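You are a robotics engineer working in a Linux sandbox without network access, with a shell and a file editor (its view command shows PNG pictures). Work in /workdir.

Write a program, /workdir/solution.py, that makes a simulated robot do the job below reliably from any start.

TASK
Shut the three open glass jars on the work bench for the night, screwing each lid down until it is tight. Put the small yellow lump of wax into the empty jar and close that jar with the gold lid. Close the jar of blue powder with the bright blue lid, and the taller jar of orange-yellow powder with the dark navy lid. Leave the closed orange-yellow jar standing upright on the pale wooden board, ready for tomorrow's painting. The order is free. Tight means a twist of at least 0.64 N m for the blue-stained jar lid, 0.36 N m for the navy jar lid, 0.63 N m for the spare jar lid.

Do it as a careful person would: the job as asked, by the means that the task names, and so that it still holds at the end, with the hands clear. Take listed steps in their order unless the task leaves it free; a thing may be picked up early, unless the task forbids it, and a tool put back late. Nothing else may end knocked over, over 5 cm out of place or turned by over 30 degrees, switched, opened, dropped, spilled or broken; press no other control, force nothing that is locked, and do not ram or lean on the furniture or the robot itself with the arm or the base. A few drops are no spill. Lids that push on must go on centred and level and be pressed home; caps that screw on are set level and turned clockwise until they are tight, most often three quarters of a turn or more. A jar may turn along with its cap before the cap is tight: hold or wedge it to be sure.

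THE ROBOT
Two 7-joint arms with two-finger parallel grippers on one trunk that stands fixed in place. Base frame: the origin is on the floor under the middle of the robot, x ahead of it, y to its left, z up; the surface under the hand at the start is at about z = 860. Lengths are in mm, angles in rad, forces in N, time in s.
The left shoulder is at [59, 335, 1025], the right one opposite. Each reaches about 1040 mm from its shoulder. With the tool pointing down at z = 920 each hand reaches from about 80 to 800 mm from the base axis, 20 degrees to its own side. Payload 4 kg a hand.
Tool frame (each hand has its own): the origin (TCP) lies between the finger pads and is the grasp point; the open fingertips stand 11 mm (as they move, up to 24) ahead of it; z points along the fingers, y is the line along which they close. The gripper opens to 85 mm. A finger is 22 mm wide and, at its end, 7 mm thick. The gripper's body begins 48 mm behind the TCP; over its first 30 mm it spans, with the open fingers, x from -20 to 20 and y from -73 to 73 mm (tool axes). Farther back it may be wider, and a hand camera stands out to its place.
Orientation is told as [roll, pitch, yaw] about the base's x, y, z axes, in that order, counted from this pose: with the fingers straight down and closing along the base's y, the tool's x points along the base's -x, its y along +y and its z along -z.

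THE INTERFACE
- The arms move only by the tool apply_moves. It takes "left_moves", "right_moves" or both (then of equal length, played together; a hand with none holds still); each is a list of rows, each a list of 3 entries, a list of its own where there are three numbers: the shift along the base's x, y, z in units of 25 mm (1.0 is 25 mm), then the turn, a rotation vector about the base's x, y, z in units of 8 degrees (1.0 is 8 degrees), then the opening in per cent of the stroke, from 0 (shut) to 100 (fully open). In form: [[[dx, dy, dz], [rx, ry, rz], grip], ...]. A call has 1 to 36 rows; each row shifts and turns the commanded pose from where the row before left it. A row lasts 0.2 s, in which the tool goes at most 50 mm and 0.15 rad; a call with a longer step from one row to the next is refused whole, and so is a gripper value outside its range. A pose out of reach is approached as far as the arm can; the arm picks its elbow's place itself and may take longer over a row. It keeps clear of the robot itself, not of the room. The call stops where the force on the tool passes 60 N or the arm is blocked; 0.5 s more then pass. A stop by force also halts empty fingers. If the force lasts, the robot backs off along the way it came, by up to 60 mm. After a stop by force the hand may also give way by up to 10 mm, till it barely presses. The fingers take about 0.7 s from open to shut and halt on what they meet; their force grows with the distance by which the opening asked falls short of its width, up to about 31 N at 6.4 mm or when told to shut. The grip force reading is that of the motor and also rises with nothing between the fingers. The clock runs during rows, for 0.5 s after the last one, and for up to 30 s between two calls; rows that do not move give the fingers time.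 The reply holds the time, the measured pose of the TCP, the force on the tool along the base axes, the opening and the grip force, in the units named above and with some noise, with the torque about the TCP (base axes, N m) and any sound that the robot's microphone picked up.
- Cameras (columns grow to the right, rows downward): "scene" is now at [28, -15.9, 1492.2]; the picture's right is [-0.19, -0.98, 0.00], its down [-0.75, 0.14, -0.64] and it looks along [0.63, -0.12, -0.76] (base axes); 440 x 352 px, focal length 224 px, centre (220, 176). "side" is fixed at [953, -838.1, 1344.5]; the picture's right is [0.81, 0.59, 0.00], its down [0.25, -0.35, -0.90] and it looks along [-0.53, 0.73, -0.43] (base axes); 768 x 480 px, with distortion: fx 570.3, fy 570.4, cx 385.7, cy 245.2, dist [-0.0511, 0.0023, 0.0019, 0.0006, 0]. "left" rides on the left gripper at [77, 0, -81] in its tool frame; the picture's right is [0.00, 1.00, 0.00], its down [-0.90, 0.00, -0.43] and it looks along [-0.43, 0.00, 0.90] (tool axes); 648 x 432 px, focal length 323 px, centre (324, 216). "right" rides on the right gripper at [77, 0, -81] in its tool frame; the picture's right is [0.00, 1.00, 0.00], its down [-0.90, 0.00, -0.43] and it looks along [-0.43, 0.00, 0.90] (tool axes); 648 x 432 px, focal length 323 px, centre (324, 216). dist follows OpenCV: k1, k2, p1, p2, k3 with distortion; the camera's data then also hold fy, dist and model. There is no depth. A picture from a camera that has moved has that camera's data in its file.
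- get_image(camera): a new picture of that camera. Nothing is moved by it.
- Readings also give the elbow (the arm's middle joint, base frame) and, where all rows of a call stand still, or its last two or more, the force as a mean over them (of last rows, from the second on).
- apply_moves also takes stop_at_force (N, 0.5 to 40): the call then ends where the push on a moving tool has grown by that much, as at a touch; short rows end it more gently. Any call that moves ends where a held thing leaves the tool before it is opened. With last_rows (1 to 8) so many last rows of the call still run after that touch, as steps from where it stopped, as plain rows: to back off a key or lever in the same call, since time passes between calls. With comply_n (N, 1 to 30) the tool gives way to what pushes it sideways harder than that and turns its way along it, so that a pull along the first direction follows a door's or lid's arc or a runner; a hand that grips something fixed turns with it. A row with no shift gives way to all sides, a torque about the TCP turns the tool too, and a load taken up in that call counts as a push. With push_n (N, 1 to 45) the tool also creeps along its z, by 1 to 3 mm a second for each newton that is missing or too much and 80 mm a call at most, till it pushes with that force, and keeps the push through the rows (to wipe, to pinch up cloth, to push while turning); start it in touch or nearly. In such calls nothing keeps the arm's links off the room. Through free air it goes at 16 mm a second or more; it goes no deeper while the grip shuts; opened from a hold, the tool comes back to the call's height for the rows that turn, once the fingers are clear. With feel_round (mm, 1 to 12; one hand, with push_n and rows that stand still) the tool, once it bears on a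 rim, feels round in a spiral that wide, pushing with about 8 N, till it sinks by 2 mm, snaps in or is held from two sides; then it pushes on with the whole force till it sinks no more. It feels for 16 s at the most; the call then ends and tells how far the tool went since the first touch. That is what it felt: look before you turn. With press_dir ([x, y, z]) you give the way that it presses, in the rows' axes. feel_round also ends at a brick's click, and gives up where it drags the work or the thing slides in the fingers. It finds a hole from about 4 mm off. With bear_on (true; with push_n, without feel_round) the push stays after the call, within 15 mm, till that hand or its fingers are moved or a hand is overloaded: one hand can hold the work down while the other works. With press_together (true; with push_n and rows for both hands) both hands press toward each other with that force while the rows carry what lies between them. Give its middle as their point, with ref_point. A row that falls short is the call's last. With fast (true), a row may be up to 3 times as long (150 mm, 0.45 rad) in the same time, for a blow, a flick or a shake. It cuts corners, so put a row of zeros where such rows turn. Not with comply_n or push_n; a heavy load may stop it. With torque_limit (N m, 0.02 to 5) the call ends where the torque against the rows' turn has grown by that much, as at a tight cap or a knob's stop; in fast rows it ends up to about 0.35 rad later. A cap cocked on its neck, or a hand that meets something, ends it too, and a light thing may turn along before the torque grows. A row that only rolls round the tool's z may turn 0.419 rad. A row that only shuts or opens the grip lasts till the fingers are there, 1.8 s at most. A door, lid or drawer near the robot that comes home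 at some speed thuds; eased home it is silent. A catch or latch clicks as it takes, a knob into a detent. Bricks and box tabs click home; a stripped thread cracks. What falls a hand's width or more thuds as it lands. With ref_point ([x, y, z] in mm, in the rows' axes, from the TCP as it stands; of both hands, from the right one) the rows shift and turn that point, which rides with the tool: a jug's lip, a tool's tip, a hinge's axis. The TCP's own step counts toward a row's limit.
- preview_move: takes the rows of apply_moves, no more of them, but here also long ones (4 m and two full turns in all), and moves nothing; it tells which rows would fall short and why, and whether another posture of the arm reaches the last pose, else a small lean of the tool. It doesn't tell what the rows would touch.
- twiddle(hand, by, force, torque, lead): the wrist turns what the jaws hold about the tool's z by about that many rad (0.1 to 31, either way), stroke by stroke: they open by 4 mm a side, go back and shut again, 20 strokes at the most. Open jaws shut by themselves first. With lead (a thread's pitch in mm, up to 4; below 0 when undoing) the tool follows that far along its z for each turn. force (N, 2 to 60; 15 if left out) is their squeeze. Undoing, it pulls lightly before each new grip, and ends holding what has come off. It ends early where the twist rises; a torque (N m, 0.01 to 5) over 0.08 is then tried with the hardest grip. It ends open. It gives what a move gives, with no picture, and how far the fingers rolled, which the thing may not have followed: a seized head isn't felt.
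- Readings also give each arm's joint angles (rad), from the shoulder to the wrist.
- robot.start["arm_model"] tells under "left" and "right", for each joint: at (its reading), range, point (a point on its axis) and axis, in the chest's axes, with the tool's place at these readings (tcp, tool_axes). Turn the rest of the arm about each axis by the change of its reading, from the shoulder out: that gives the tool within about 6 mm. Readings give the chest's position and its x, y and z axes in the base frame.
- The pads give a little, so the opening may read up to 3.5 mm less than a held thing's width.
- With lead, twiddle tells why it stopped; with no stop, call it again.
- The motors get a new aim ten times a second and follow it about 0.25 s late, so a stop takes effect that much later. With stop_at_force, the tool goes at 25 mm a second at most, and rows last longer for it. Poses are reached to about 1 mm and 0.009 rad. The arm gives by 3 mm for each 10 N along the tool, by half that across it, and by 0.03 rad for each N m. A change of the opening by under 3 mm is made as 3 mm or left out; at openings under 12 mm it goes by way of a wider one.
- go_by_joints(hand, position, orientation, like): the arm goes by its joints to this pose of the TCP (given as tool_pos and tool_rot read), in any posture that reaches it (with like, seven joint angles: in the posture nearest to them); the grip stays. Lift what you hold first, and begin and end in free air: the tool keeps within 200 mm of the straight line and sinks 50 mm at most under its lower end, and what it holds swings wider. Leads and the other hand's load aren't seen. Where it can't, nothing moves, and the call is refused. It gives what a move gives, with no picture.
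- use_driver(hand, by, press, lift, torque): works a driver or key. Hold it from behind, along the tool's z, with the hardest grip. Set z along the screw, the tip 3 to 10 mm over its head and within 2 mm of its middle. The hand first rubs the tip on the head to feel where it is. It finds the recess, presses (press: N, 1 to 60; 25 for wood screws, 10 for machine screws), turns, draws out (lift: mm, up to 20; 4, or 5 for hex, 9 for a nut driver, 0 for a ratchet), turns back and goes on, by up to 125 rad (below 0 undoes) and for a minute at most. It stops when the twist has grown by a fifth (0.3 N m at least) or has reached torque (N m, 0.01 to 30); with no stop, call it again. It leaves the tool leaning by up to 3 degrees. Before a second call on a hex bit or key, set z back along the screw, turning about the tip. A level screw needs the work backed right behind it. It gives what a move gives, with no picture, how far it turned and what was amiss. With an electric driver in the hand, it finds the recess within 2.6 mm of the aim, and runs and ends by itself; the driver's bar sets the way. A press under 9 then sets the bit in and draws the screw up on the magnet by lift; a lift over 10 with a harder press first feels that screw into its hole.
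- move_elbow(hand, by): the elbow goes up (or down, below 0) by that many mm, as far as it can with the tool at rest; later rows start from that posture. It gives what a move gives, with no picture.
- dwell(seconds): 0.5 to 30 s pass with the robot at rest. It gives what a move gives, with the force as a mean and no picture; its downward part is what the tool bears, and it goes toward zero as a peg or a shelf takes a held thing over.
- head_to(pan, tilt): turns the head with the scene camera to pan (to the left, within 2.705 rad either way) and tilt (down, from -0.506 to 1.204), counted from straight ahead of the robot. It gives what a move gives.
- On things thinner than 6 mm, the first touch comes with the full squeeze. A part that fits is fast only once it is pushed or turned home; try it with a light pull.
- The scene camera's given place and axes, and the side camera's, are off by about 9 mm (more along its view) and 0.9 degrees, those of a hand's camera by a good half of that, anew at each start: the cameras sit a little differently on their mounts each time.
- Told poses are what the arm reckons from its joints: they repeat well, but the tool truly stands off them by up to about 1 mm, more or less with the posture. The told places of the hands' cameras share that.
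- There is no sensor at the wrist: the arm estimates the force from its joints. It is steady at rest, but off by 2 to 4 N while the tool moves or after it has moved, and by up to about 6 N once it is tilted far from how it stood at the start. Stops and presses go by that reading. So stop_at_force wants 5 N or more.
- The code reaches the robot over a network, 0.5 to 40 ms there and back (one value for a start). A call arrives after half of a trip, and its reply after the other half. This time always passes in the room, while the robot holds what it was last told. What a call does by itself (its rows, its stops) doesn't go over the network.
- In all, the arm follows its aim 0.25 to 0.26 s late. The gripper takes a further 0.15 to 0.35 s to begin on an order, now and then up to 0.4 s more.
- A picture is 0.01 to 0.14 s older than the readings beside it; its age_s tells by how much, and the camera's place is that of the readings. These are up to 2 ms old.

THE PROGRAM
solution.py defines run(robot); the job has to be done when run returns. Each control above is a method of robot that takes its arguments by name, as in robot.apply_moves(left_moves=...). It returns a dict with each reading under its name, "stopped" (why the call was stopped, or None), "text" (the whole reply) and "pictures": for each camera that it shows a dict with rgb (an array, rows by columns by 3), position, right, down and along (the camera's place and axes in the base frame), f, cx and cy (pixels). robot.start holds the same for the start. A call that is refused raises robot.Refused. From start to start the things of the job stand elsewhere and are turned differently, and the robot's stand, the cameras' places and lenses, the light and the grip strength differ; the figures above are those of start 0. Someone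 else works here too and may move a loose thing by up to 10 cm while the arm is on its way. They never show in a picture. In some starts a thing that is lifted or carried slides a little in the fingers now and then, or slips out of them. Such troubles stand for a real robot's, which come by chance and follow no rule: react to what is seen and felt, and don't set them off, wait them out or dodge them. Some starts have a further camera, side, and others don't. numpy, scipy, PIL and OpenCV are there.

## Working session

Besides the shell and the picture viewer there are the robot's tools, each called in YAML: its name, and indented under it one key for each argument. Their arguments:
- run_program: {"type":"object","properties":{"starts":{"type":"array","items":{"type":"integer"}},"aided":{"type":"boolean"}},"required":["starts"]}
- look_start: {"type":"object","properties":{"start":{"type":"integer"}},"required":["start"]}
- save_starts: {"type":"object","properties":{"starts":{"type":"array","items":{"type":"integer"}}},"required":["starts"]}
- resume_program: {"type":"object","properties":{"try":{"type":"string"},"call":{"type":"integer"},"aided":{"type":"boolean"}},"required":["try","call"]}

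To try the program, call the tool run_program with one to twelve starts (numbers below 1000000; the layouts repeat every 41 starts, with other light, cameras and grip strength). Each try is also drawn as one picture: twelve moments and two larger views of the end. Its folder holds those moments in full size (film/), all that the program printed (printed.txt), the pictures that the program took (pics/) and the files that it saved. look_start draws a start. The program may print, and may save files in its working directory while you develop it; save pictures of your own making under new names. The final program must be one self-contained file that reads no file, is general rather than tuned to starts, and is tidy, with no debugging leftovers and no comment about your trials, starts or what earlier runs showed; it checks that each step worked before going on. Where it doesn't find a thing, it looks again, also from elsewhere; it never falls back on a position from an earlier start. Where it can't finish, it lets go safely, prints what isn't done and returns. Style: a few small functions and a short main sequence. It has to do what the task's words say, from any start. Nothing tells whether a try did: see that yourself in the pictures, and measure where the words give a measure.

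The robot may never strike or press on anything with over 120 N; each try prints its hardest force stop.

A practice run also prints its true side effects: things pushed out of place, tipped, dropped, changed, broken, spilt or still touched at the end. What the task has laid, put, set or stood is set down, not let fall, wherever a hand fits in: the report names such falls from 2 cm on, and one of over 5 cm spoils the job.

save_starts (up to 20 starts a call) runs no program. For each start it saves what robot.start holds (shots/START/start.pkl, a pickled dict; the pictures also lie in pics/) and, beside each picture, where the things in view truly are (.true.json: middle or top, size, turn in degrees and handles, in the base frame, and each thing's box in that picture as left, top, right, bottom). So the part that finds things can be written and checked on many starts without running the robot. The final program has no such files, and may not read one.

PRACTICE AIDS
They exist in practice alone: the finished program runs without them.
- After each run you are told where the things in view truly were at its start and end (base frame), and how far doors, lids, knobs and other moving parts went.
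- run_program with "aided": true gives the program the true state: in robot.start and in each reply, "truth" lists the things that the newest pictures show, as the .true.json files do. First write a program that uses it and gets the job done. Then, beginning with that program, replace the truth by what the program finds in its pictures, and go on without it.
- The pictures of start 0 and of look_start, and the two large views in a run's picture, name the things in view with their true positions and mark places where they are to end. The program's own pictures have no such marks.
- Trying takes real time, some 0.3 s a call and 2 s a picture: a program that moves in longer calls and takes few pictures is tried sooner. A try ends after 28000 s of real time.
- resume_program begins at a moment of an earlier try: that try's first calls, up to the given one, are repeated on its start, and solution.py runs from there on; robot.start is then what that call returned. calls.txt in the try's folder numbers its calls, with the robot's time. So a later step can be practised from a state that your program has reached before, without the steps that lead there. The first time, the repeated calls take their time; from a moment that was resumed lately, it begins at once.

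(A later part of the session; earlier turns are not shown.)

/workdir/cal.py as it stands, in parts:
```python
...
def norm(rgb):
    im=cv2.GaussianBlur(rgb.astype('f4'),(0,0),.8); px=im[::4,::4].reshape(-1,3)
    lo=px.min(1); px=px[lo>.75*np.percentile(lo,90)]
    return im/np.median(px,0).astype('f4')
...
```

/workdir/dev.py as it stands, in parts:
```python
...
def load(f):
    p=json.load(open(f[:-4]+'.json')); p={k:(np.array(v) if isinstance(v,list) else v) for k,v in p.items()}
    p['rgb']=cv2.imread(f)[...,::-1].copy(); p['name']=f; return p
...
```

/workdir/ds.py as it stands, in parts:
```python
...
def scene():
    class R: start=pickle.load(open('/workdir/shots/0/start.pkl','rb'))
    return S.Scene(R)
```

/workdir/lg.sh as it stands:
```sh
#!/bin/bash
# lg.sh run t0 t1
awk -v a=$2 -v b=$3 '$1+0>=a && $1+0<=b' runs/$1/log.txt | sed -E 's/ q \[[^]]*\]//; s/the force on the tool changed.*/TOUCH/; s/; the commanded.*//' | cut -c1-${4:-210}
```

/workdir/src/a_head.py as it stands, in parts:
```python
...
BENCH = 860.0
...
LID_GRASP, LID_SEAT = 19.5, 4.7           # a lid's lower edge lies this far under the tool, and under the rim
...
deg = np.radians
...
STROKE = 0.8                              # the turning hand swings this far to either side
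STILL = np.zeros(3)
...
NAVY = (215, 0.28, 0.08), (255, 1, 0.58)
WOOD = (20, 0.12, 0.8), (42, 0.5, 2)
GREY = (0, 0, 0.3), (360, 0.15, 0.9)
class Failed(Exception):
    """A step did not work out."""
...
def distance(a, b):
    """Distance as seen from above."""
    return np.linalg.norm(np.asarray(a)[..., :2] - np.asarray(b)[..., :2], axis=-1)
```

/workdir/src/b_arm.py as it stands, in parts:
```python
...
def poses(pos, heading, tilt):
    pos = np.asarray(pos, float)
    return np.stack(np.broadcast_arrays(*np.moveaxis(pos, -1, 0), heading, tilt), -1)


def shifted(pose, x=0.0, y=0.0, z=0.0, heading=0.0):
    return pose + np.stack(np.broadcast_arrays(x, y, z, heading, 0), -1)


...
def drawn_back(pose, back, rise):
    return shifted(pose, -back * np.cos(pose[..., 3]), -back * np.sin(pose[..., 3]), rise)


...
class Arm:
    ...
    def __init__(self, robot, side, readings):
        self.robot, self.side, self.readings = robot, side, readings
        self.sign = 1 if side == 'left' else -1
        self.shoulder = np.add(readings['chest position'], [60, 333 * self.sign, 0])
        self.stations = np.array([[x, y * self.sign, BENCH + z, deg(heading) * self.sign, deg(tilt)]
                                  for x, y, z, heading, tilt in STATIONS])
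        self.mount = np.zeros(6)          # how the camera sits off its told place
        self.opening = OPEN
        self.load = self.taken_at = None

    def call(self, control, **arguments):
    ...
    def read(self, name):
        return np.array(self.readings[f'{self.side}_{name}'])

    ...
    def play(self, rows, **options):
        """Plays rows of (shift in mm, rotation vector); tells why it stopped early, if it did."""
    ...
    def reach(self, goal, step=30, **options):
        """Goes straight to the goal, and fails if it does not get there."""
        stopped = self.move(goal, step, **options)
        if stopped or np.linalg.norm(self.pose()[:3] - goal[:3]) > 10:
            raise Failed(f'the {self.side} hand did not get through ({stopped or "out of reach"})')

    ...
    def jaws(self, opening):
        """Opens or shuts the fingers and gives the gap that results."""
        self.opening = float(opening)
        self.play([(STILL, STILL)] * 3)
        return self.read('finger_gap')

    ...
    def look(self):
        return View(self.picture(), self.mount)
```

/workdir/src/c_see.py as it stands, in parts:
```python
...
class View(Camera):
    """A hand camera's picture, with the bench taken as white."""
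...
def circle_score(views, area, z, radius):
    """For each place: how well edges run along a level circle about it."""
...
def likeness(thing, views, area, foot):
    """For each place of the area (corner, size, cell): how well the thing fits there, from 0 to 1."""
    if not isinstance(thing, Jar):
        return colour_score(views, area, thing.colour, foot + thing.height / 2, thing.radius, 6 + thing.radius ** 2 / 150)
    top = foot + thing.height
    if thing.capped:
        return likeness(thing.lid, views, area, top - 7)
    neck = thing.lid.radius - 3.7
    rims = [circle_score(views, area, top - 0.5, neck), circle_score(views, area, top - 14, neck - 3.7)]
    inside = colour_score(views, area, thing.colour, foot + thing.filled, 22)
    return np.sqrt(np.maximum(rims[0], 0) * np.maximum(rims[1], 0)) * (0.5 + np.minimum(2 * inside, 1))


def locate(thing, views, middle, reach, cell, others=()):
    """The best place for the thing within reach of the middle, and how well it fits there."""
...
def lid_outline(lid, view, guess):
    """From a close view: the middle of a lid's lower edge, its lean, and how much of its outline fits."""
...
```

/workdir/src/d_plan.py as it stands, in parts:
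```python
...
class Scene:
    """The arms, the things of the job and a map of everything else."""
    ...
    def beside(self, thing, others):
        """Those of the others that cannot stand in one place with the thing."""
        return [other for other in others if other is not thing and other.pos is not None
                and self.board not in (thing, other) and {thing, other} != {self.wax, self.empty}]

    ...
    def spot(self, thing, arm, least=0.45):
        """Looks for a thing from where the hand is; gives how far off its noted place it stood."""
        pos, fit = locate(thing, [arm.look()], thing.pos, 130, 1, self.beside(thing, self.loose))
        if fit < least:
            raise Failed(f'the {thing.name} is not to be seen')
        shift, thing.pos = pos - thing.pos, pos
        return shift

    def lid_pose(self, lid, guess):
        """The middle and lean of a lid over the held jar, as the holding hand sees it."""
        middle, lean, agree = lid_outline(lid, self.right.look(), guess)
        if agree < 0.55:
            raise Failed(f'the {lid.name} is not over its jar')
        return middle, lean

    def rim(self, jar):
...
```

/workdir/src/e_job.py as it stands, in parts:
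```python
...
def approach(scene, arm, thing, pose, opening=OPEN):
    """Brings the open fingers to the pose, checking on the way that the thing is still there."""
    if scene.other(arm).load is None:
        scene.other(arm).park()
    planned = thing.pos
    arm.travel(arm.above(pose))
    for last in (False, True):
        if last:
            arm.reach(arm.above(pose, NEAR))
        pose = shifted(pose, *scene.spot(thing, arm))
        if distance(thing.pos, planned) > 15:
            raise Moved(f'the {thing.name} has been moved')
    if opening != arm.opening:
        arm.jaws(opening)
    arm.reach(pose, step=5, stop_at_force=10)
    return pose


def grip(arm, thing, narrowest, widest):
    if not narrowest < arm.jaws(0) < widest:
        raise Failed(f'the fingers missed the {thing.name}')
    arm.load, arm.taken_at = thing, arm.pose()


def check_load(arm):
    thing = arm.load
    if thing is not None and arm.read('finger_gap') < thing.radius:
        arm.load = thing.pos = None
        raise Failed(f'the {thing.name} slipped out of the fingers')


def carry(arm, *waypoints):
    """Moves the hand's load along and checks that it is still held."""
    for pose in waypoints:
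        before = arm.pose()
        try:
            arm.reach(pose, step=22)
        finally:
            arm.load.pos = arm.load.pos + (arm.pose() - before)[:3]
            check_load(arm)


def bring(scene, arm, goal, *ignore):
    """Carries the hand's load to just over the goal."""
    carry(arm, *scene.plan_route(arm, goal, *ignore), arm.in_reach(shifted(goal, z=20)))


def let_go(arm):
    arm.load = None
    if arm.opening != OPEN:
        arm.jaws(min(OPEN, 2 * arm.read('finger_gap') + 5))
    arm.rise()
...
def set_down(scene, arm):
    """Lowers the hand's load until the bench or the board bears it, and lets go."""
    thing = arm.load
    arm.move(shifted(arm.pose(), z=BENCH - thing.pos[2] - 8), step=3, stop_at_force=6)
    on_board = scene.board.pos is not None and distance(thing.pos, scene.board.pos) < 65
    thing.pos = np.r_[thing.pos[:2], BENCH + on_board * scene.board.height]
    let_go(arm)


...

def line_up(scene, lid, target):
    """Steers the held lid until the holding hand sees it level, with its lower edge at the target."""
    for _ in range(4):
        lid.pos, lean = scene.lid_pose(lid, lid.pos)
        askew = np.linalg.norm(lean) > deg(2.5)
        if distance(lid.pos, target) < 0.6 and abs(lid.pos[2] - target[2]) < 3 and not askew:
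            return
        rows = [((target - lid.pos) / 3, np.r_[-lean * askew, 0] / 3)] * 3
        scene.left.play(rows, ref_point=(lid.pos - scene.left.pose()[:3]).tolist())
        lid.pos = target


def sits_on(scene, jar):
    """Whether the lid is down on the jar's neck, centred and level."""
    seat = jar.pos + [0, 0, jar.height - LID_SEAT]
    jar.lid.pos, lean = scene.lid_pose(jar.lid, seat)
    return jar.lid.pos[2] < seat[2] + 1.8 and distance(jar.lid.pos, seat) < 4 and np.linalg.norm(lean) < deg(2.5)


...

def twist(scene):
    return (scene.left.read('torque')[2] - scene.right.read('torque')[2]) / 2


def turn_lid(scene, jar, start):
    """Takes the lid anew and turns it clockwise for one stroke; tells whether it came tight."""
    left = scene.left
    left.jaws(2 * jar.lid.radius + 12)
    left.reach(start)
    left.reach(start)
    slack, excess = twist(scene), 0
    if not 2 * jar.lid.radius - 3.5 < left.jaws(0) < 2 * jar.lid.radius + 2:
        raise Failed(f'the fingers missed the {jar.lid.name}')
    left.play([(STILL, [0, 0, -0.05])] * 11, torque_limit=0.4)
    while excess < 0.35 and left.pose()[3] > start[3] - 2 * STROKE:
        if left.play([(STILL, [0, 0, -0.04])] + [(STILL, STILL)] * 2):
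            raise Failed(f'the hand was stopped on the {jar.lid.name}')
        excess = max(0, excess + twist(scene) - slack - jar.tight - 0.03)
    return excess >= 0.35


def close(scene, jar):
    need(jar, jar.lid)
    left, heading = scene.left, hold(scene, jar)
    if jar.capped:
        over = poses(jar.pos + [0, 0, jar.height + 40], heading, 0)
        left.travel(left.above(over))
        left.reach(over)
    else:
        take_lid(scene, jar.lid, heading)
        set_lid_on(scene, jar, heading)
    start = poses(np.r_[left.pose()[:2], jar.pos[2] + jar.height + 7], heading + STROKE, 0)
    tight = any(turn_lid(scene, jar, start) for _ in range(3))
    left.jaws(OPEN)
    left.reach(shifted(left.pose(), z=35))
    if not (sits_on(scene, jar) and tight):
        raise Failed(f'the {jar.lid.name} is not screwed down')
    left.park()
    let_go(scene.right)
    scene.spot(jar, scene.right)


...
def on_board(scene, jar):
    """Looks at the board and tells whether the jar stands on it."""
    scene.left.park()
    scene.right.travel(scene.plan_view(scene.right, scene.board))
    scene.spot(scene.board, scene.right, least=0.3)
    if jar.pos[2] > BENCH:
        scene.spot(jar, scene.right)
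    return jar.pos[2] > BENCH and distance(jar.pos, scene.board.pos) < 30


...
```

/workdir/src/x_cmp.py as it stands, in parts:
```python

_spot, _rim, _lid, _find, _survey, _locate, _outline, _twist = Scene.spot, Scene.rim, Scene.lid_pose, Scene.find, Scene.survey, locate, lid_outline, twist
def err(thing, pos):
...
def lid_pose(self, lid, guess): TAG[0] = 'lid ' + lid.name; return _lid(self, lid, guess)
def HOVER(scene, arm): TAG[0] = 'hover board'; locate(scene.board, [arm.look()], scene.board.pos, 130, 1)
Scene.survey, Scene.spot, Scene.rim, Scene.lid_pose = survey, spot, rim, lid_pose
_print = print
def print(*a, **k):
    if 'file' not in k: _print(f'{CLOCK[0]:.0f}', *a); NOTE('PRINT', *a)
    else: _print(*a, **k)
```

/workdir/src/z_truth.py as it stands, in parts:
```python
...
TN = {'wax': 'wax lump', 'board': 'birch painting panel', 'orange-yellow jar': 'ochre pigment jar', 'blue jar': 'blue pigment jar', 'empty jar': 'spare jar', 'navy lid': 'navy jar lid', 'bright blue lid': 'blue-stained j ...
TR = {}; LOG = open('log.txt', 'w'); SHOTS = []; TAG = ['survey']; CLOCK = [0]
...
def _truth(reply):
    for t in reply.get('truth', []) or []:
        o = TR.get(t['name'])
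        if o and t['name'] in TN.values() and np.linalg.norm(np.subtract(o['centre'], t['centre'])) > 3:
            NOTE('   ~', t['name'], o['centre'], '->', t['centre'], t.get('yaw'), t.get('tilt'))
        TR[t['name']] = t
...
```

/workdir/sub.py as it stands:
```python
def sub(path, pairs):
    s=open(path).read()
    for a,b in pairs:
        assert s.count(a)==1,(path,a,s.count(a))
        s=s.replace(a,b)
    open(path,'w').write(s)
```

View /workdir/v/m.png

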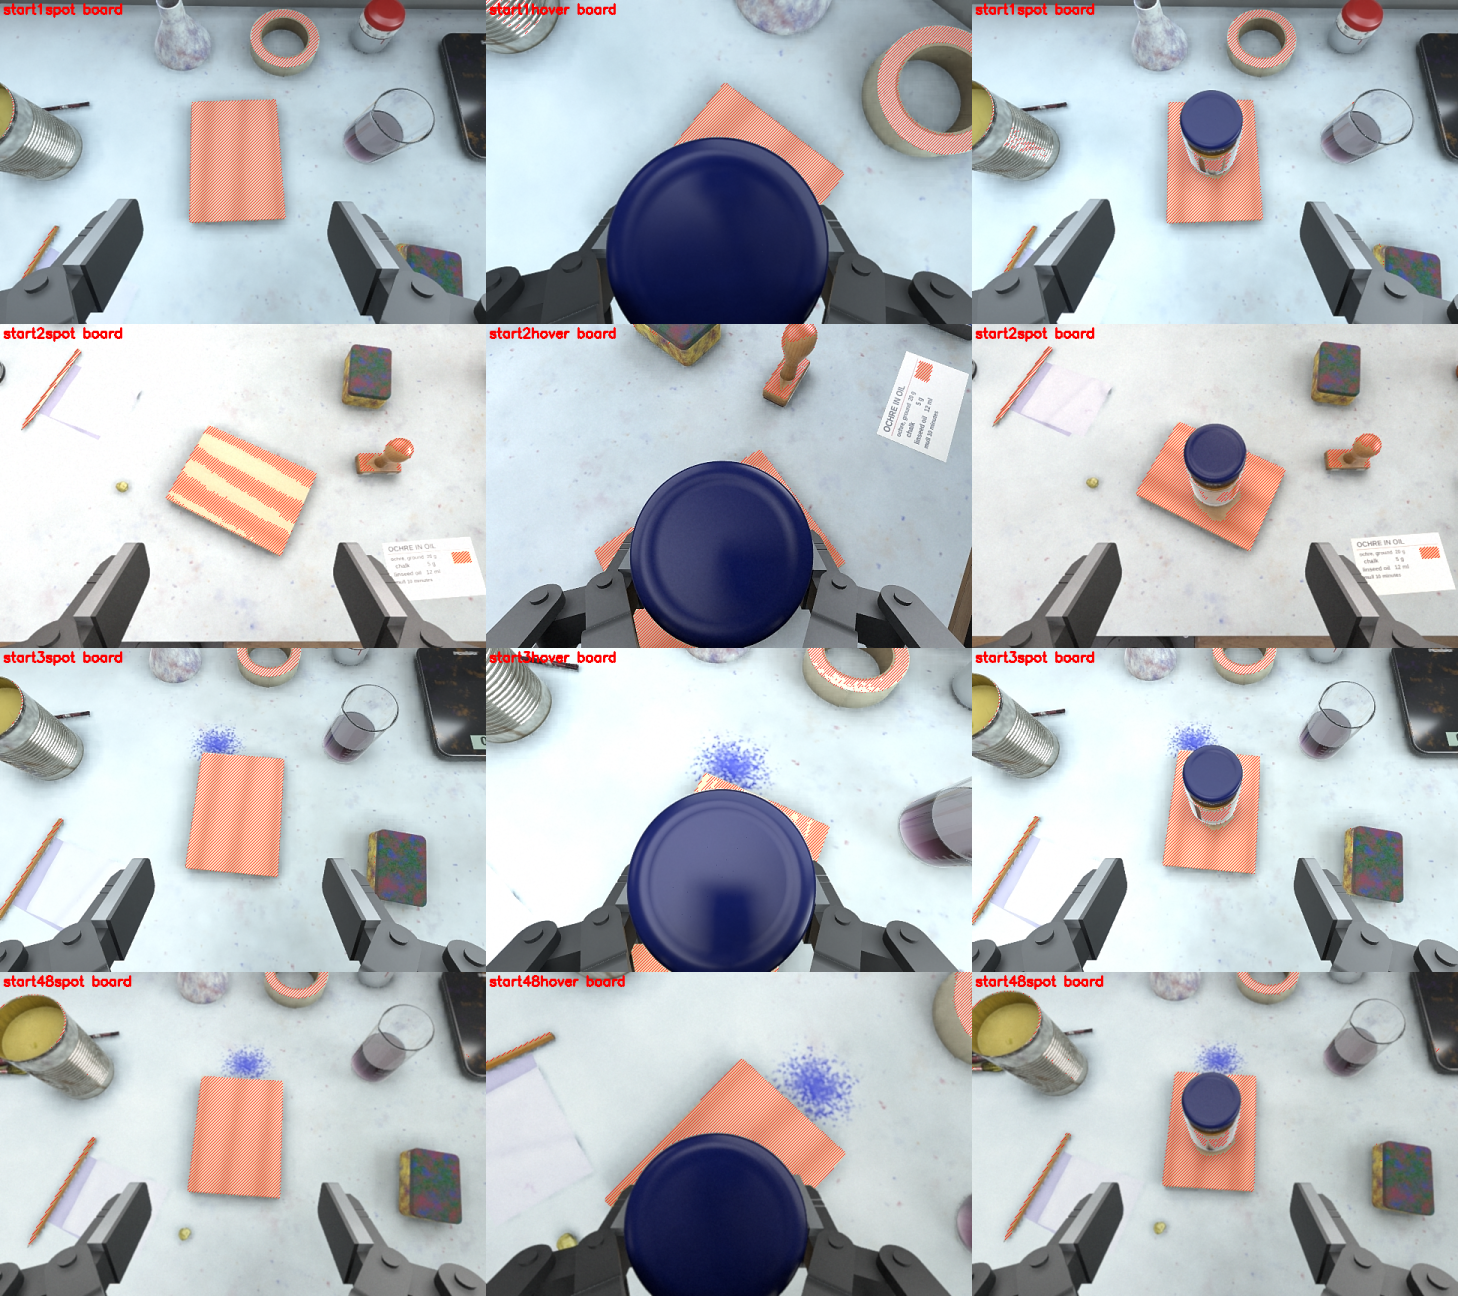

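```bash
cd /workdir && ./lg.sh 020_start2 383 392 150; grep -n "~ spare jar \[" runs/020_start2/log.txt | head -3; ./lg.sh 020_start48 134 142 150; python - <<'E'
import re,glob,numpy as np
R={}
for f in glob.glob('runs/020_*/log.txt'):
    for l in open(f):
        m=re.search(r'LOC (.*?) \| (.*?) \[.*fit (\S+) err (\[.*\])',l)
        if m: R.setdefault((m.group(1).split()[0],m.group(2),'capped' in l),[]).append((float(m.group(3)),np.linalg.norm(eval(m.group(4))[:2])))
for k,v in sorted(R.items()):
    v=np.array(v); print(k,len(v),'fit',np.sort(v[:,0])[:3],'err',np.median(v[:,1]).round(1),np.sort(v[:,1])[-2:].round(1))
E
```

```text
 383.7 r go_by 0 [369.6, -400.1, 1200.1] [10.0, 28.0] gap 85.0 F [1.2, 1.9, 1.6] 
 387.3 l go_by 0 [716.1, 141.5, 1070.2] [-20.0, 30.0] gap 85.0 F [-1.0, -0.7, -0.1] 
 387.3   LOC spot empty jar | empty jar [751.7, 128.2, 860.0] fit 0.82 err [2.7, 1.2, 0.0]
 389.3 l apply 3 [735.9, 133.0, 986.3] [-20.0, 30.0] gap 85.0 F [-2.2, -0.6, -1.1] 
 389.3    ~ spare jar [749.0, 127.0, 903.0] -> [698.0, 143.0, 903.0] -129.0 0
 389.3   LOC spot empty jar | empty jar [700.0, 144.2, 860.0] fit 0.72 err [2.0, 1.2, 0.0]
 389.3 PRINT While trying to put the wax into the empty jar: the empty jar has been moved.
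 390.6 l apply 3 [721.2, 138.9, 1054.8] [-20.0, 30.0] gap 85.0 F [-1.4, -0.3, -0.5] 
 391.5 l apply 1 [718.7, 139.1, 1071.3] [-20.0, 30.0] gap 85.0 F [-0.4, -1.3, -1.6] 
191: 389.3    ~ spare jar [749.0, 127.0, 903.0] -> [698.0, 143.0, 903.0] -129.0 0
204: 406.0    ~ spare jar [699.0, 144.0, 903.0] -> [699.0, 144.0, 927.0] -129.0 0
206: 407.1    ~ spare jar [699.0, 144.0, 927.0] -> [647.0, 166.0, 928.0] -128.0 0
 134.1 l apply 2 [721.5, 75.6, 978.7] [-20.0, 31.0] gap 57.3 F [-1.6, 1.7, 12.6] 
 134.1    ~ ochre pigment jar [726.0, 73.0, 943.0] -> [728.0, 73.0, 918.0] -116.0 0
 135.2 l apply 14 [721.2, 75.5, 978.8] [-20.0, 30.0] gap 57.3 F [-0.2, 1.8, 3.4] stopped in row 3 (left hand): TOUCH
 136.9 l apply 3 [720.6, 75.1, 978.7] [-20.0, 30.0] gap 84.6 F [0.5, 0.9, 4.0] 
 138.1 l apply 3 [705.6, 80.4, 1047.6] [-20.0, 30.0] gap 84.6 F [0.6, -1.0, 1.0] 
 138.9 l apply 1 [701.4, 82.1, 1070.7] [-20.0, 30.0] gap 84.6 F [-1.7, -0.2, 3.5] 
 141.8 l go_by 0 [369.4, 400.1, 1199.9] [-10.0, 28.0] gap 84.6 F [0.4, -0.1, 3.9] 
('hover', 'board', False) 4 fit [0.04 0.04 0.17] err 60.1 [79.7 94.9]
('rim', 'blue jar', False) 4 fit [0.92 0.99 1.01] err 1.1 [1.4 1.8]
('rim', 'empty jar', False) 6 fit [0.88 0.94 0.95] err 1.2 [1.7 2.1]
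('rim', 'orange-yellow jar', False) 7 fit [0.85 0.86 0.87] err 2.9 [3.6 5.4]
('spot', 'blue jar', False) 20 fit [0.85 0.89 0.9 ] err 1.4 [2.5 3.2]
('spot', 'blue jar', True) 16 fit [0.88 0.91 0.91] err 1.4 [2.2 2.5]
('spot', 'board', False) 13 fit [0.39 0.4  0.42] err 7.0 [12.5 19. ]
('spot', 'bright blue lid', False) 8 fit [0.96 0.96 0.96] err 1.2 [2.2 2.6]
('spot', 'empty jar', False) 27 fit [0.72 0.82 0.82] err 1.4 [2.4 3. ]
('spot', 'empty jar', True) 13 fit [0.93 0.94 0.94] err 1.5 [2.2 2.8]
('spot', 'gold lid', False) 12 fit [0.95 0.95 0.95] err 1.5 [2.1 2.6]
('spot', 'navy lid', False) 14 fit [0.9  0.9  0.93] err 1.5 [2.  2.2]
('spot', 'orange-yellow jar', False) 27 fit [0.89 0.92 0.94] err 2.0 [3.  3.3]
('spot', 'orange-yellow jar', True) 26 fit [0.84 0.89 0.9 ] err 1.3 [2.3 3. ]
('spot', 'wax', False) 12 fit [0.52 0.72 0.8 ] err 1.7 [3.5 3.9]
('survey', 'blue jar', False) 12 fit [0.59 0.65 0.67] err 1.1 [2.8 2.9]
('survey', 'board', False) 12 fit [0.41 0.51 0.65] err 6.7 [ 9.7 11.3]
('survey', 'bright blue lid', False) 12 fit [0.74 0.81 0.84] err 1.3 [1.6 1.8]
('survey', 'empty jar', False) 12 fit [0.5  0.6  0.64] err 1.5 [2.5 3.2]
('survey', 'gold lid', False) 12 fit [0.54 0.62 0.67] err 1.0 [1.6 1.6]
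('survey', 'navy lid', False) 9 fit [0.65 0.75 0.77] err 0.8 [1.1 1.4]
('survey', 'orange-yellow jar', False) 12 fit [0.5  0.52 0.69] err 1.2 [2.5 3.1]
('survey', 'wax', False) 10 fit [0.45 0.45 0.54] err 2.0 [2.4 2.5]
```

```bash
cd /workdir && python - <<'E'
from sub import sub
sub('src/a_head.py',[("WOOD = (20, 0.12, 0.8), (42, 0.5, 2)","WOOD = (20, 0.11, 0.8), (64, 0.5, 2)")])
sub('src/b_arm.py',[("        self.load = self.taken_at = None\n","        self.load = self.taken_at = self.width = None\n")])
sub('src/c_see.py',[("top - 0.5, neck), circle_score(views, area, top - 14, neck","top - 1, neck), circle_score(views, area, top - 14.5, neck")])
sub('src/d_plan.py',[('''    def lid_pose(self, lid, guess):
        """The middle and lean of a lid over the held jar, as the holding hand sees it."""
        middle, lean, agree = lid_outline(lid, self.right.look(), guess)
        if agree < 0.55:
            raise Failed(f'the {lid.name} is not over its jar')
        return middle, lean
''','''    def see_lid(self, lid, guess):
        """Notes where the holding hand sees a lid over its jar, and gives the lid's lean."""
        middle, lean, agree = lid_outline(lid, self.right.look(), guess)
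        if agree < 0.55:
            raise Failed(f'the {lid.name} is not over its jar')
        lid.pos = middle
        return lean
''')])
s=open('src/e_job.py').read()
def between(a,b,new):
    global s
    i=s.index(a); j=s.index(b,i); s=s[:i]+new+s[j:]
between('def grip(','def bring(','''def grip(arm, thing, narrowest, widest):
    arm.width = arm.jaws(0)
    if not narrowest < arm.width < widest:
        raise Failed(f'the fingers missed the {thing.name}')
    arm.load, arm.taken_at = thing, arm.pose()


def check_load(arm):
    """Fails if the hand's load has slipped out, or down to a narrower part."""
    thing = arm.load
    if thing is None or arm.read('finger_gap') > arm.width - 3:
        return
    arm.width = arm.jaws(0)
    if arm.width < thing.radius:
        arm.load = thing.pos = None
        raise Failed(f'the {thing.name} slipped out of the fingers')
    if isinstance(thing, Jar):
        thing.pos, arm.taken_at = thing.pos - [0, 0, 35], shifted(arm.taken_at, z=35)
        raise Failed(f'the {thing.name} slid down in the fingers')


def carry(arm, *waypoints):
    """Moves the hand's load along and checks that it is still held."""
    for pose in waypoints:
        before = arm.pose()
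        try:
            arm.reach(pose, step=22)
        finally:
            arm.load.pos = arm.load.pos + (arm.pose() - before)[:3]
            check_load(arm)


''')
s=s.replace("z=BENCH - thing.pos[2] - 8)","z=BENCH - thing.pos[2] - 40)")
between('def line_up(','def twist(','''def level(lean):
    return np.linalg.norm(lean) < deg(2.5)


def line_up(scene, lid, lean, target):
    """Steers the held lid until the holding hand sees it level, with its lower edge at the target."""
    for _ in range(4):
        turn = STILL if level(lean) else np.r_[-lean, 0]
        scene.left.play([((target - lid.pos) / 3, turn / 3)] * 3, ref_point=(lid.pos - scene.left.pose()[:3]).tolist())
        lean = scene.see_lid(lid, target)
        if distance(lid.pos, target) < 0.6 and level(lean):
            return


def lower_lid(scene, lid, seat):
    """Lowers the held lid until it touches, and rubs it in if it stays on the rim; gives its lean."""
    scene.left.play([([0, 0, -1.5], STILL)] * 11, stop_at_force=6)
    lean = scene.see_lid(lid, seat)
    if level(lean) and lid.pos[2] > seat[2] + 1.8:
        share = np.linspace(0, 1, 17)
        spiral = np.diff(np.r_[2 * share * np.exp(4j * np.pi * share), 0])
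        scene.left.play([([step.real, step.imag, 0], STILL) for step in spiral], push_n=6)
        lean = scene.see_lid(lid, seat)
    return lean


def set_lid_on(scene, jar, heading):
    """Sets the held lid level on the held jar and starts it on its thread."""
    left, lid = scene.left, jar.lid
    seat = jar.pos + [0, 0, jar.height - LID_SEAT]
    bring(scene, left, poses(seat + [0, 0, LID_GRASP], heading, 0))
    reckoned = lid.pos[2]
    lean = scene.see_lid(lid, lid.pos)
    # A camera that sees the lid too low has seen the rim too near, along its slanting line of sight.
    if abs(error := lid.pos[2] - reckoned) < 3:
        seat = drawn_back(poses(seat, heading, 0), 1.25 * error, error)[:3]
    for _ in range(3):
        line_up(scene, lid, lean, seat + [0, 0, 9])
        lean = lower_lid(scene, lid, seat)
        if level(lean) and lid.pos[2] < seat[2] + 1.8:
            left.load, jar.capped = None, True
            scene.loose.remove(lid)
            left.play([(STILL, [0, 0, -STROKE / 10])] * 10, push_n=5)
            return
        carry(left, shifted(left.pose(), z=12))
        high_side = np.array([-lean[1], lean[0], 0]) / max(np.linalg.norm(lean), deg(2))
        seat = seat + 1.6 * high_side
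    raise Failed(f'the {lid.name} does not go on')


''')
between('def turn_lid(','def close(','''def turn_lid(scene, jar, start):
    """Takes the lid anew and turns it clockwise for one stroke; tells whether it came tight."""
    left = scene.left
    left.jaws(2 * jar.lid.radius + 12)
    left.reach(start)
    left.reach(start)
    slack, excess = twist(scene), [0]
    if not 2 * jar.lid.radius - 3.5 < left.jaws(0) < 2 * jar.lid.radius + 2:
        raise Failed(f'the fingers missed the {jar.lid.name}')
    left.play([(STILL, [0, 0, -0.05])] * 11, torque_limit=0.4)
    # Single readings are noisy, so what they show beyond the wanted twist is summed up.
    while excess[-1] < 0.7 and left.pose()[3] > start[3] - 2 * STROKE:
        if left.play([(STILL, [0, 0, -0.035 if excess[-1] else -0.05])] + [(STILL, STILL)] * 2):
            raise Failed(f'the hand was stopped on the {jar.lid.name}')
        beyond = twist(scene) - slack - jar.tight - 0.03
        excess.append(max(0, excess[-1] + beyond))
        if beyond > 0.4:
            break
    return max(excess) > 0.3


''')
s=s.replace('''    if not (sits_on(scene, jar) and tight):
''','''    seat = jar.pos + [0, 0, jar.height - LID_SEAT]
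    if not (level(scene.see_lid(jar.lid, seat)) and jar.lid.pos[2] < seat[2] + 1 and tight):
''')
s=s.replace("    arm.reach(pose, step=5, stop_at_force=10)\n","    arm.reach(pose, step=5, stop_at_force=10)\n    LAST(scene, arm, thing)\n")
s=s.replace("    scene.spot(scene.board, scene.right, least=0.3)\n","    scene.spot(scene.board, scene.right, least=0.3)\n    HOVER(scene, scene.right)\n")
open('src/e_job.py','w').write(s)
sub('src/x_cmp.py',[("Scene.rim, Scene.lid_pose, Scene.find,","Scene.rim, Scene.see_lid, Scene.find,"),("Scene.rim, Scene.lid_pose = survey","Scene.rim, Scene.see_lid = survey"),
("def HOVER(scene, arm): TAG[0] = 'hover board'; locate(scene.board, [arm.look()], scene.board.pos, 130, 1)\n",
'''def HOVER(scene, arm):
    TAG[0] = 'head ' + ('hover' if arm.load else 'free'); d = scene.board.pos - [28, -16, 1492]
    arm.robot.head_to(pan=float(np.arctan2(d[1], d[0])), tilt=float(np.arctan2(-d[2], np.hypot(d[0], d[1]))))
    r = arm.robot.get_image(camera='scene'); _truth(r); p = dict(r['pictures']['scene'])
    SHOTS.append(dict(tag=TAG[0], side='scene', pic={k: v for k, v in p.items() if k != 'rgb'}, mount=np.zeros(6), truth={n: TR[n] for n in TN.values() if n in TR}, pose=arm.pose(), gap=0, t=CLOCK[0]))
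    locate(scene.board, [View(p, np.zeros(6))], scene.board.pos, 130, 1)
def LAST(scene, arm, thing):
    TAG[0] = 'last ' + thing.name + (' capped' if getattr(thing, 'capped', 0) else ''); locate(thing, [arm.look()], thing.pos, 130, 1, scene.beside(thing, scene.loose))
''')])
E
./mk.sh log; python -V
```

```text
1019 ../solution.py
Python 3.13.15
```

run_program:
  starts: [4,5,6,8]
  aided: true

```text
start 4: the program ran to its end; ended at 560 s after 296 calls; force stops 0; side effects: none; picture: runs/021_start4/film.png
truly, at the start (base frame, mm): wax lump middle [310.0, -133.0, 865.0], turned -155.0 degrees; spare jar middle [634.0, 169.0, 903.0], turned 130.0 degrees; blue pigment jar middle [793.0, 387.0, 903.0], turned 128.0 degrees; ochre pigment jar middle [870.0, -138.0, 918.0], turned 49.0 degrees; birch painting panel middle [737.0, -256.0, 869.0], turned -87.0 degrees; spare jar lid middle [430.0, 300.0, 865.0], turned -90.0 degrees; blue-stained jar lid middle [530.0, 350.0, 865.0], turned -90.0 degrees; navy jar lid middle [490.0, 50.0, 865.0], turned -90.0 degrees; pigment spoon middle [650.0, 425.0, 867.0], turned 5.0 degrees; white tissue middle [647.0, -74.0, 861.0], its own corners [[618.0, 0.0, 861.0], [577.0, -112.0, 860.0], [675.0, -148.0, 860.0], [716.0, -36.0, 862.0]], 100% lying open; lilac tissue middle [649.0, -53.0, 860.0], its own corners [[627.0, 24.0, 860.0], [576.0, -85.0, 860.0], [671.0, -129.0, 860.0], [722.0, -21.0, 860.0]], 100% lying open; pencil middle [671.0, 8.0, 863.0], turned 157.0 degrees
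truly, at the end (base frame, mm): wax lump middle [642.0, 171.0, 870.0], turned -135.0 degrees; spare jar middle [634.0, 169.0, 903.0], turned 130.0 degrees; blue pigment jar middle [794.0, 387.0, 903.0], turned 129.0 degrees; ochre pigment jar middle [739.0, -261.0, 936.0], turned 49.0 degrees; birch painting panel middle [737.0, -256.0, 869.0], turned -87.0 degrees; batch stamp middle [530.0, -520.0, 899.0], turned -90.0 degrees; recipe card middle [380.0, -580.0, 860.0], its own corners [[338.0, -519.0, 860.0], [346.0, -646.0, 860.0], [422.0, -641.0, 860.0], [413.0, -514.0, 860.0]], 100% lying open; spare jar lid middle [634.0, 169.0, 943.0], turned 177.0 degrees; navy jar lid middle [739.0, -261.0, 991.0], turned 174.0 degrees
truly, parts that move: right hot plate heat dial turns from 210 (shut) to 0 (open) degrees: 210 at the start, 210 to 210 on the way, 210 at the end

start 5: the program ran to its end; ended at 924 s after 392 calls; force stops 0; side effects: none; picture: runs/021_start5/film.png
truly, at the start (base frame, mm): wax lump middle [375.0, -183.0, 865.0], turned -44.0 degrees; spare jar middle [559.0, 110.0, 903.0], turned -6.0 degrees; blue pigment jar middle [862.0, 281.0, 903.0], turned 24.0 degrees; ochre pigment jar middle [698.0, -94.0, 918.0], turned 75.0 degrees; birch painting panel middle [518.0, -388.0, 869.0], turned -3.0 degrees; white tissue middle [497.0, -74.0, 861.0], its own corners [[468.0, 0.0, 861.0], [427.0, -112.0, 860.0], [525.0, -148.0, 860.0], [566.0, -36.0, 862.0]], 100% lying open; lilac tissue middle [499.0, -53.0, 860.0], its own corners [[477.0, 24.0, 860.0], [426.0, -85.0, 860.0], [521.0, -129.0, 860.0], [572.0, -21.0, 860.0]], 100% lying open; pencil middle [521.0, 8.0, 863.0], turned 157.0 degrees; spare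 jar lid middle [280.0, 300.0, 865.0], turned -90.0 degrees; navy jar lid middle [340.0, 50.0, 865.0], turned -90.0 degrees; blue-stained jar lid middle [380.0, 350.0, 865.0], turned -90.0 degrees; tin of yellow wax middle [711.0, 8.0, 918.0], turned -90.0 degrees; batch stamp middle [380.0, -520.0, 899.0], turned -90.0 degrees
truly, at the end (base frame, mm): wax lump middle [559.0, 94.0, 870.0], turned 19.0 degrees; spare jar middle [559.0, 110.0, 903.0], turned -6.0 degrees; blue pigment jar middle [862.0, 283.0, 903.0], turned 11.0 degrees; ochre pigment jar middle [528.0, -390.0, 936.0], turned 74.0 degrees; birch painting panel middle [518.0, -388.0, 869.0], turned -3.0 degrees; navy jar lid middle [528.0, -390.0, 991.0], turned 174.0 degrees; batch stamp middle [380.0, -520.0, 899.0], turned -90.0 degrees; spare jar lid middle [280.0, 300.0, 865.0], turned -90.0 degrees; pigment spoon middle [500.0, 425.0, 867.0], turned 5.0 degrees; sponge middle [530.0, -520.0, 876.0]; granite grinding slab middle [515.0, 585.0, 870.0], turned -87.0 degrees; recipe card middle [230.0, -580.0, 860.0], its own corners [[188.0, -519.0, 860.0], [196.0, -646.0, 860.0], [272.0, -641.0, 860.0], [263.0, -514.0, 860.0]], 100% lying open; right hot plate heat dial middle [699.0, 475.0, 903.0], turned to 210.0 degrees (shut 210.0, open 0.0)
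truly, parts that move: right hot plate heat dial turns from 210 (shut) to 0 (open) degrees: 210 at the start, 210 to 210 on the way, 210 at the end; paint cleaner spray trigger turns from 0 (shut) to 20 (open) degrees: -0 at the start, -0 to -0 on the way, -0 at the end; timer dial turns from 0 (shut) to 355 (open) degrees: 0 at the start, 0 to 0 on the way, 0 at the end
338 While trying to close the jar with the wax: there is no room to take the gold lid.
472 While trying to close the jar with the wax: there is no room to take the gold lid.
606 While trying to close the jar with the wax: there is no room to take the gold lid.
736 While trying to close the jar with the wax: there is no room to take the gold lid.
750 Not done: close the jar with the wax.

start 6: the program ran to its end; ended at 904 s after 394 calls; force stops 0; side effects: none; picture: runs/021_start6/film.png
truly, at the start (base frame, mm): wax lump middle [430.0, 133.0, 865.0], turned 38.0 degrees; spare jar middle [445.0, 201.0, 903.0], turned -105.0 degrees; blue pigment jar middle [882.0, 265.0, 903.0], turned 51.0 degrees; ochre pigment jar middle [703.0, -118.0, 918.0], turned -43.0 degrees; birch painting panel middle [703.0, -308.0, 869.0], turned -57.0 degrees; navy jar lid middle [340.0, 50.0, 865.0], turned -90.0 degrees; white tissue middle [497.0, -74.0, 861.0], its own corners [[468.0, 0.0, 861.0], [427.0, -112.0, 860.0], [525.0, -148.0, 860.0], [566.0, -36.0, 862.0]], 100% lying open; lilac tissue middle [499.0, -53.0, 860.0], its own corners [[477.0, 24.0, 860.0], [426.0, -85.0, 860.0], [521.0, -129.0, 860.0], [572.0, -21.0, 860.0]], 100% lying open; spare jar lid middle [280.0, 300.0, 865.0], turned -90.0 degrees; pencil middle [521.0, 8.0, 863.0], turned 157.0 degrees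; blue-stained jar lid middle [380.0, 350.0, 865.0], turned -90.0 degrees; tin of yellow wax middle [711.0, 8.0, 918.0], turned -90.0 degrees
truly, at the end (base frame, mm): wax lump middle [437.0, 199.0, 870.0], turned 51.0 degrees; spare jar middle [445.0, 201.0, 903.0], turned -104.0 degrees; blue pigment jar middle [883.0, 264.0, 903.0], turned 47.0 degrees; ochre pigment jar middle [709.0, -313.0, 936.0], turned -45.0 degrees; birch painting panel middle [703.0, -308.0, 869.0], turned -57.0 degrees; batch stamp middle [380.0, -520.0, 899.0], turned -90.0 degrees; spare jar lid middle [280.0, 300.0, 865.0], turned -90.0 degrees; pigment spoon middle [500.0, 425.0, 867.0], turned 5.0 degrees; sponge middle [530.0, -520.0, 876.0]; granite grinding slab middle [515.0, 585.0, 870.0], turned -87.0 degrees; navy jar lid middle [709.0, -313.0, 991.0], turned -177.0 degrees; recipe card middle [230.0, -580.0, 860.0], its own corners [[188.0, -519.0, 860.0], [196.0, -646.0, 860.0], [272.0, -641.0, 860.0], [263.0, -514.0, 860.0]], 100% lying open; right hot plate heat dial middle [699.0, 475.0, 903.0], turned to 210.0 degrees (shut 210.0, open 0.0)
truly, parts that move: right hot plate heat dial turns from 210 (shut) to 0 (open) degrees: 210 at the start, 210 to 210 on the way, 210 at the end; paint cleaner spray trigger turns from 0 (shut) to 20 (open) degrees: -0 at the start, -0 to -0 on the way, -0 at the end; timer dial turns from 0 (shut) to 355 (open) degrees: 0 at the start, 0 to 0 on the way, 0 at the end
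311 While trying to close the jar with the wax: there is no room to take the gold lid.
446 While trying to close the jar with the wax: there is no room to take the gold lid.
582 While trying to close the jar with the wax: there is no room to take the gold lid.
713 While trying to close the jar with the wax: there is no room to take the gold lid.
728 Not done: close the jar with the wax.

start 8: the program ran to its end; ended at 557 s after 320 calls; force stops 0; side effects: none; picture: runs/021_start8/film.png
truly, at the start (base frame, mm): wax lump middle [465.0, 83.0, 865.0], turned -17.0 degrees; spare jar middle [394.0, 39.0, 903.0], turned -119.0 degrees; blue pigment jar middle [687.0, 247.0, 903.0], turned -39.0 degrees; ochre pigment jar middle [690.0, 143.0, 918.0], turned 79.0 degrees; birch painting panel middle [588.0, -253.0, 869.0], turned -28.0 degrees; spare jar lid middle [480.0, 300.0, 865.0], turned -90.0 degrees; blue-stained jar lid middle [580.0, 350.0, 865.0], turned -90.0 degrees; navy jar lid middle [540.0, 50.0, 865.0], turned -90.0 degrees; pigment spoon middle [700.0, 425.0, 867.0], turned 5.0 degrees; white tissue middle [697.0, -74.0, 861.0], its own corners [[668.0, 0.0, 861.0], [627.0, -112.0, 860.0], [725.0, -148.0, 860.0], [766.0, -36.0, 862.0]], 100% lying open; lilac tissue middle [699.0, -53.0, 860.0], its own corners [[677.0, 24.0, 860.0], [626.0, -85.0, 860.0], [721.0, -129.0, 860.0], [772.0, -21.0, 860.0]], 100% lying open
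truly, at the end (base frame, mm): wax lump middle [400.0, 23.0, 870.0], turned 39.0 degrees; spare jar middle [394.0, 37.0, 903.0], turned -119.0 degrees; blue pigment jar middle [686.0, 246.0, 903.0], turned -40.0 degrees; ochre pigment jar middle [588.0, -252.0, 936.0], turned 78.0 degrees; birch painting panel middle [588.0, -253.0, 869.0], turned -28.0 degrees; navy jar lid middle [588.0, -252.0, 991.0], turned -127.0 degrees; recipe card middle [430.0, -580.0, 860.0], its own corners [[388.0, -519.0, 860.0], [396.0, -646.0, 860.0], [472.0, -641.0, 860.0], [463.0, -514.0, 860.0]], 100% lying open; batch stamp middle [580.0, -520.0, 899.0], turned -90.0 degrees; blue-stained jar lid middle [686.0, 246.0, 943.0], turned 178.0 degrees; spare jar lid middle [394.0, 37.0, 943.0], turned 177.0 degrees
truly, parts that move: right hot plate heat dial turns from 210 (shut) to 0 (open) degrees: 210 at the start, 210 to 210 on the way, 210 at the end
```

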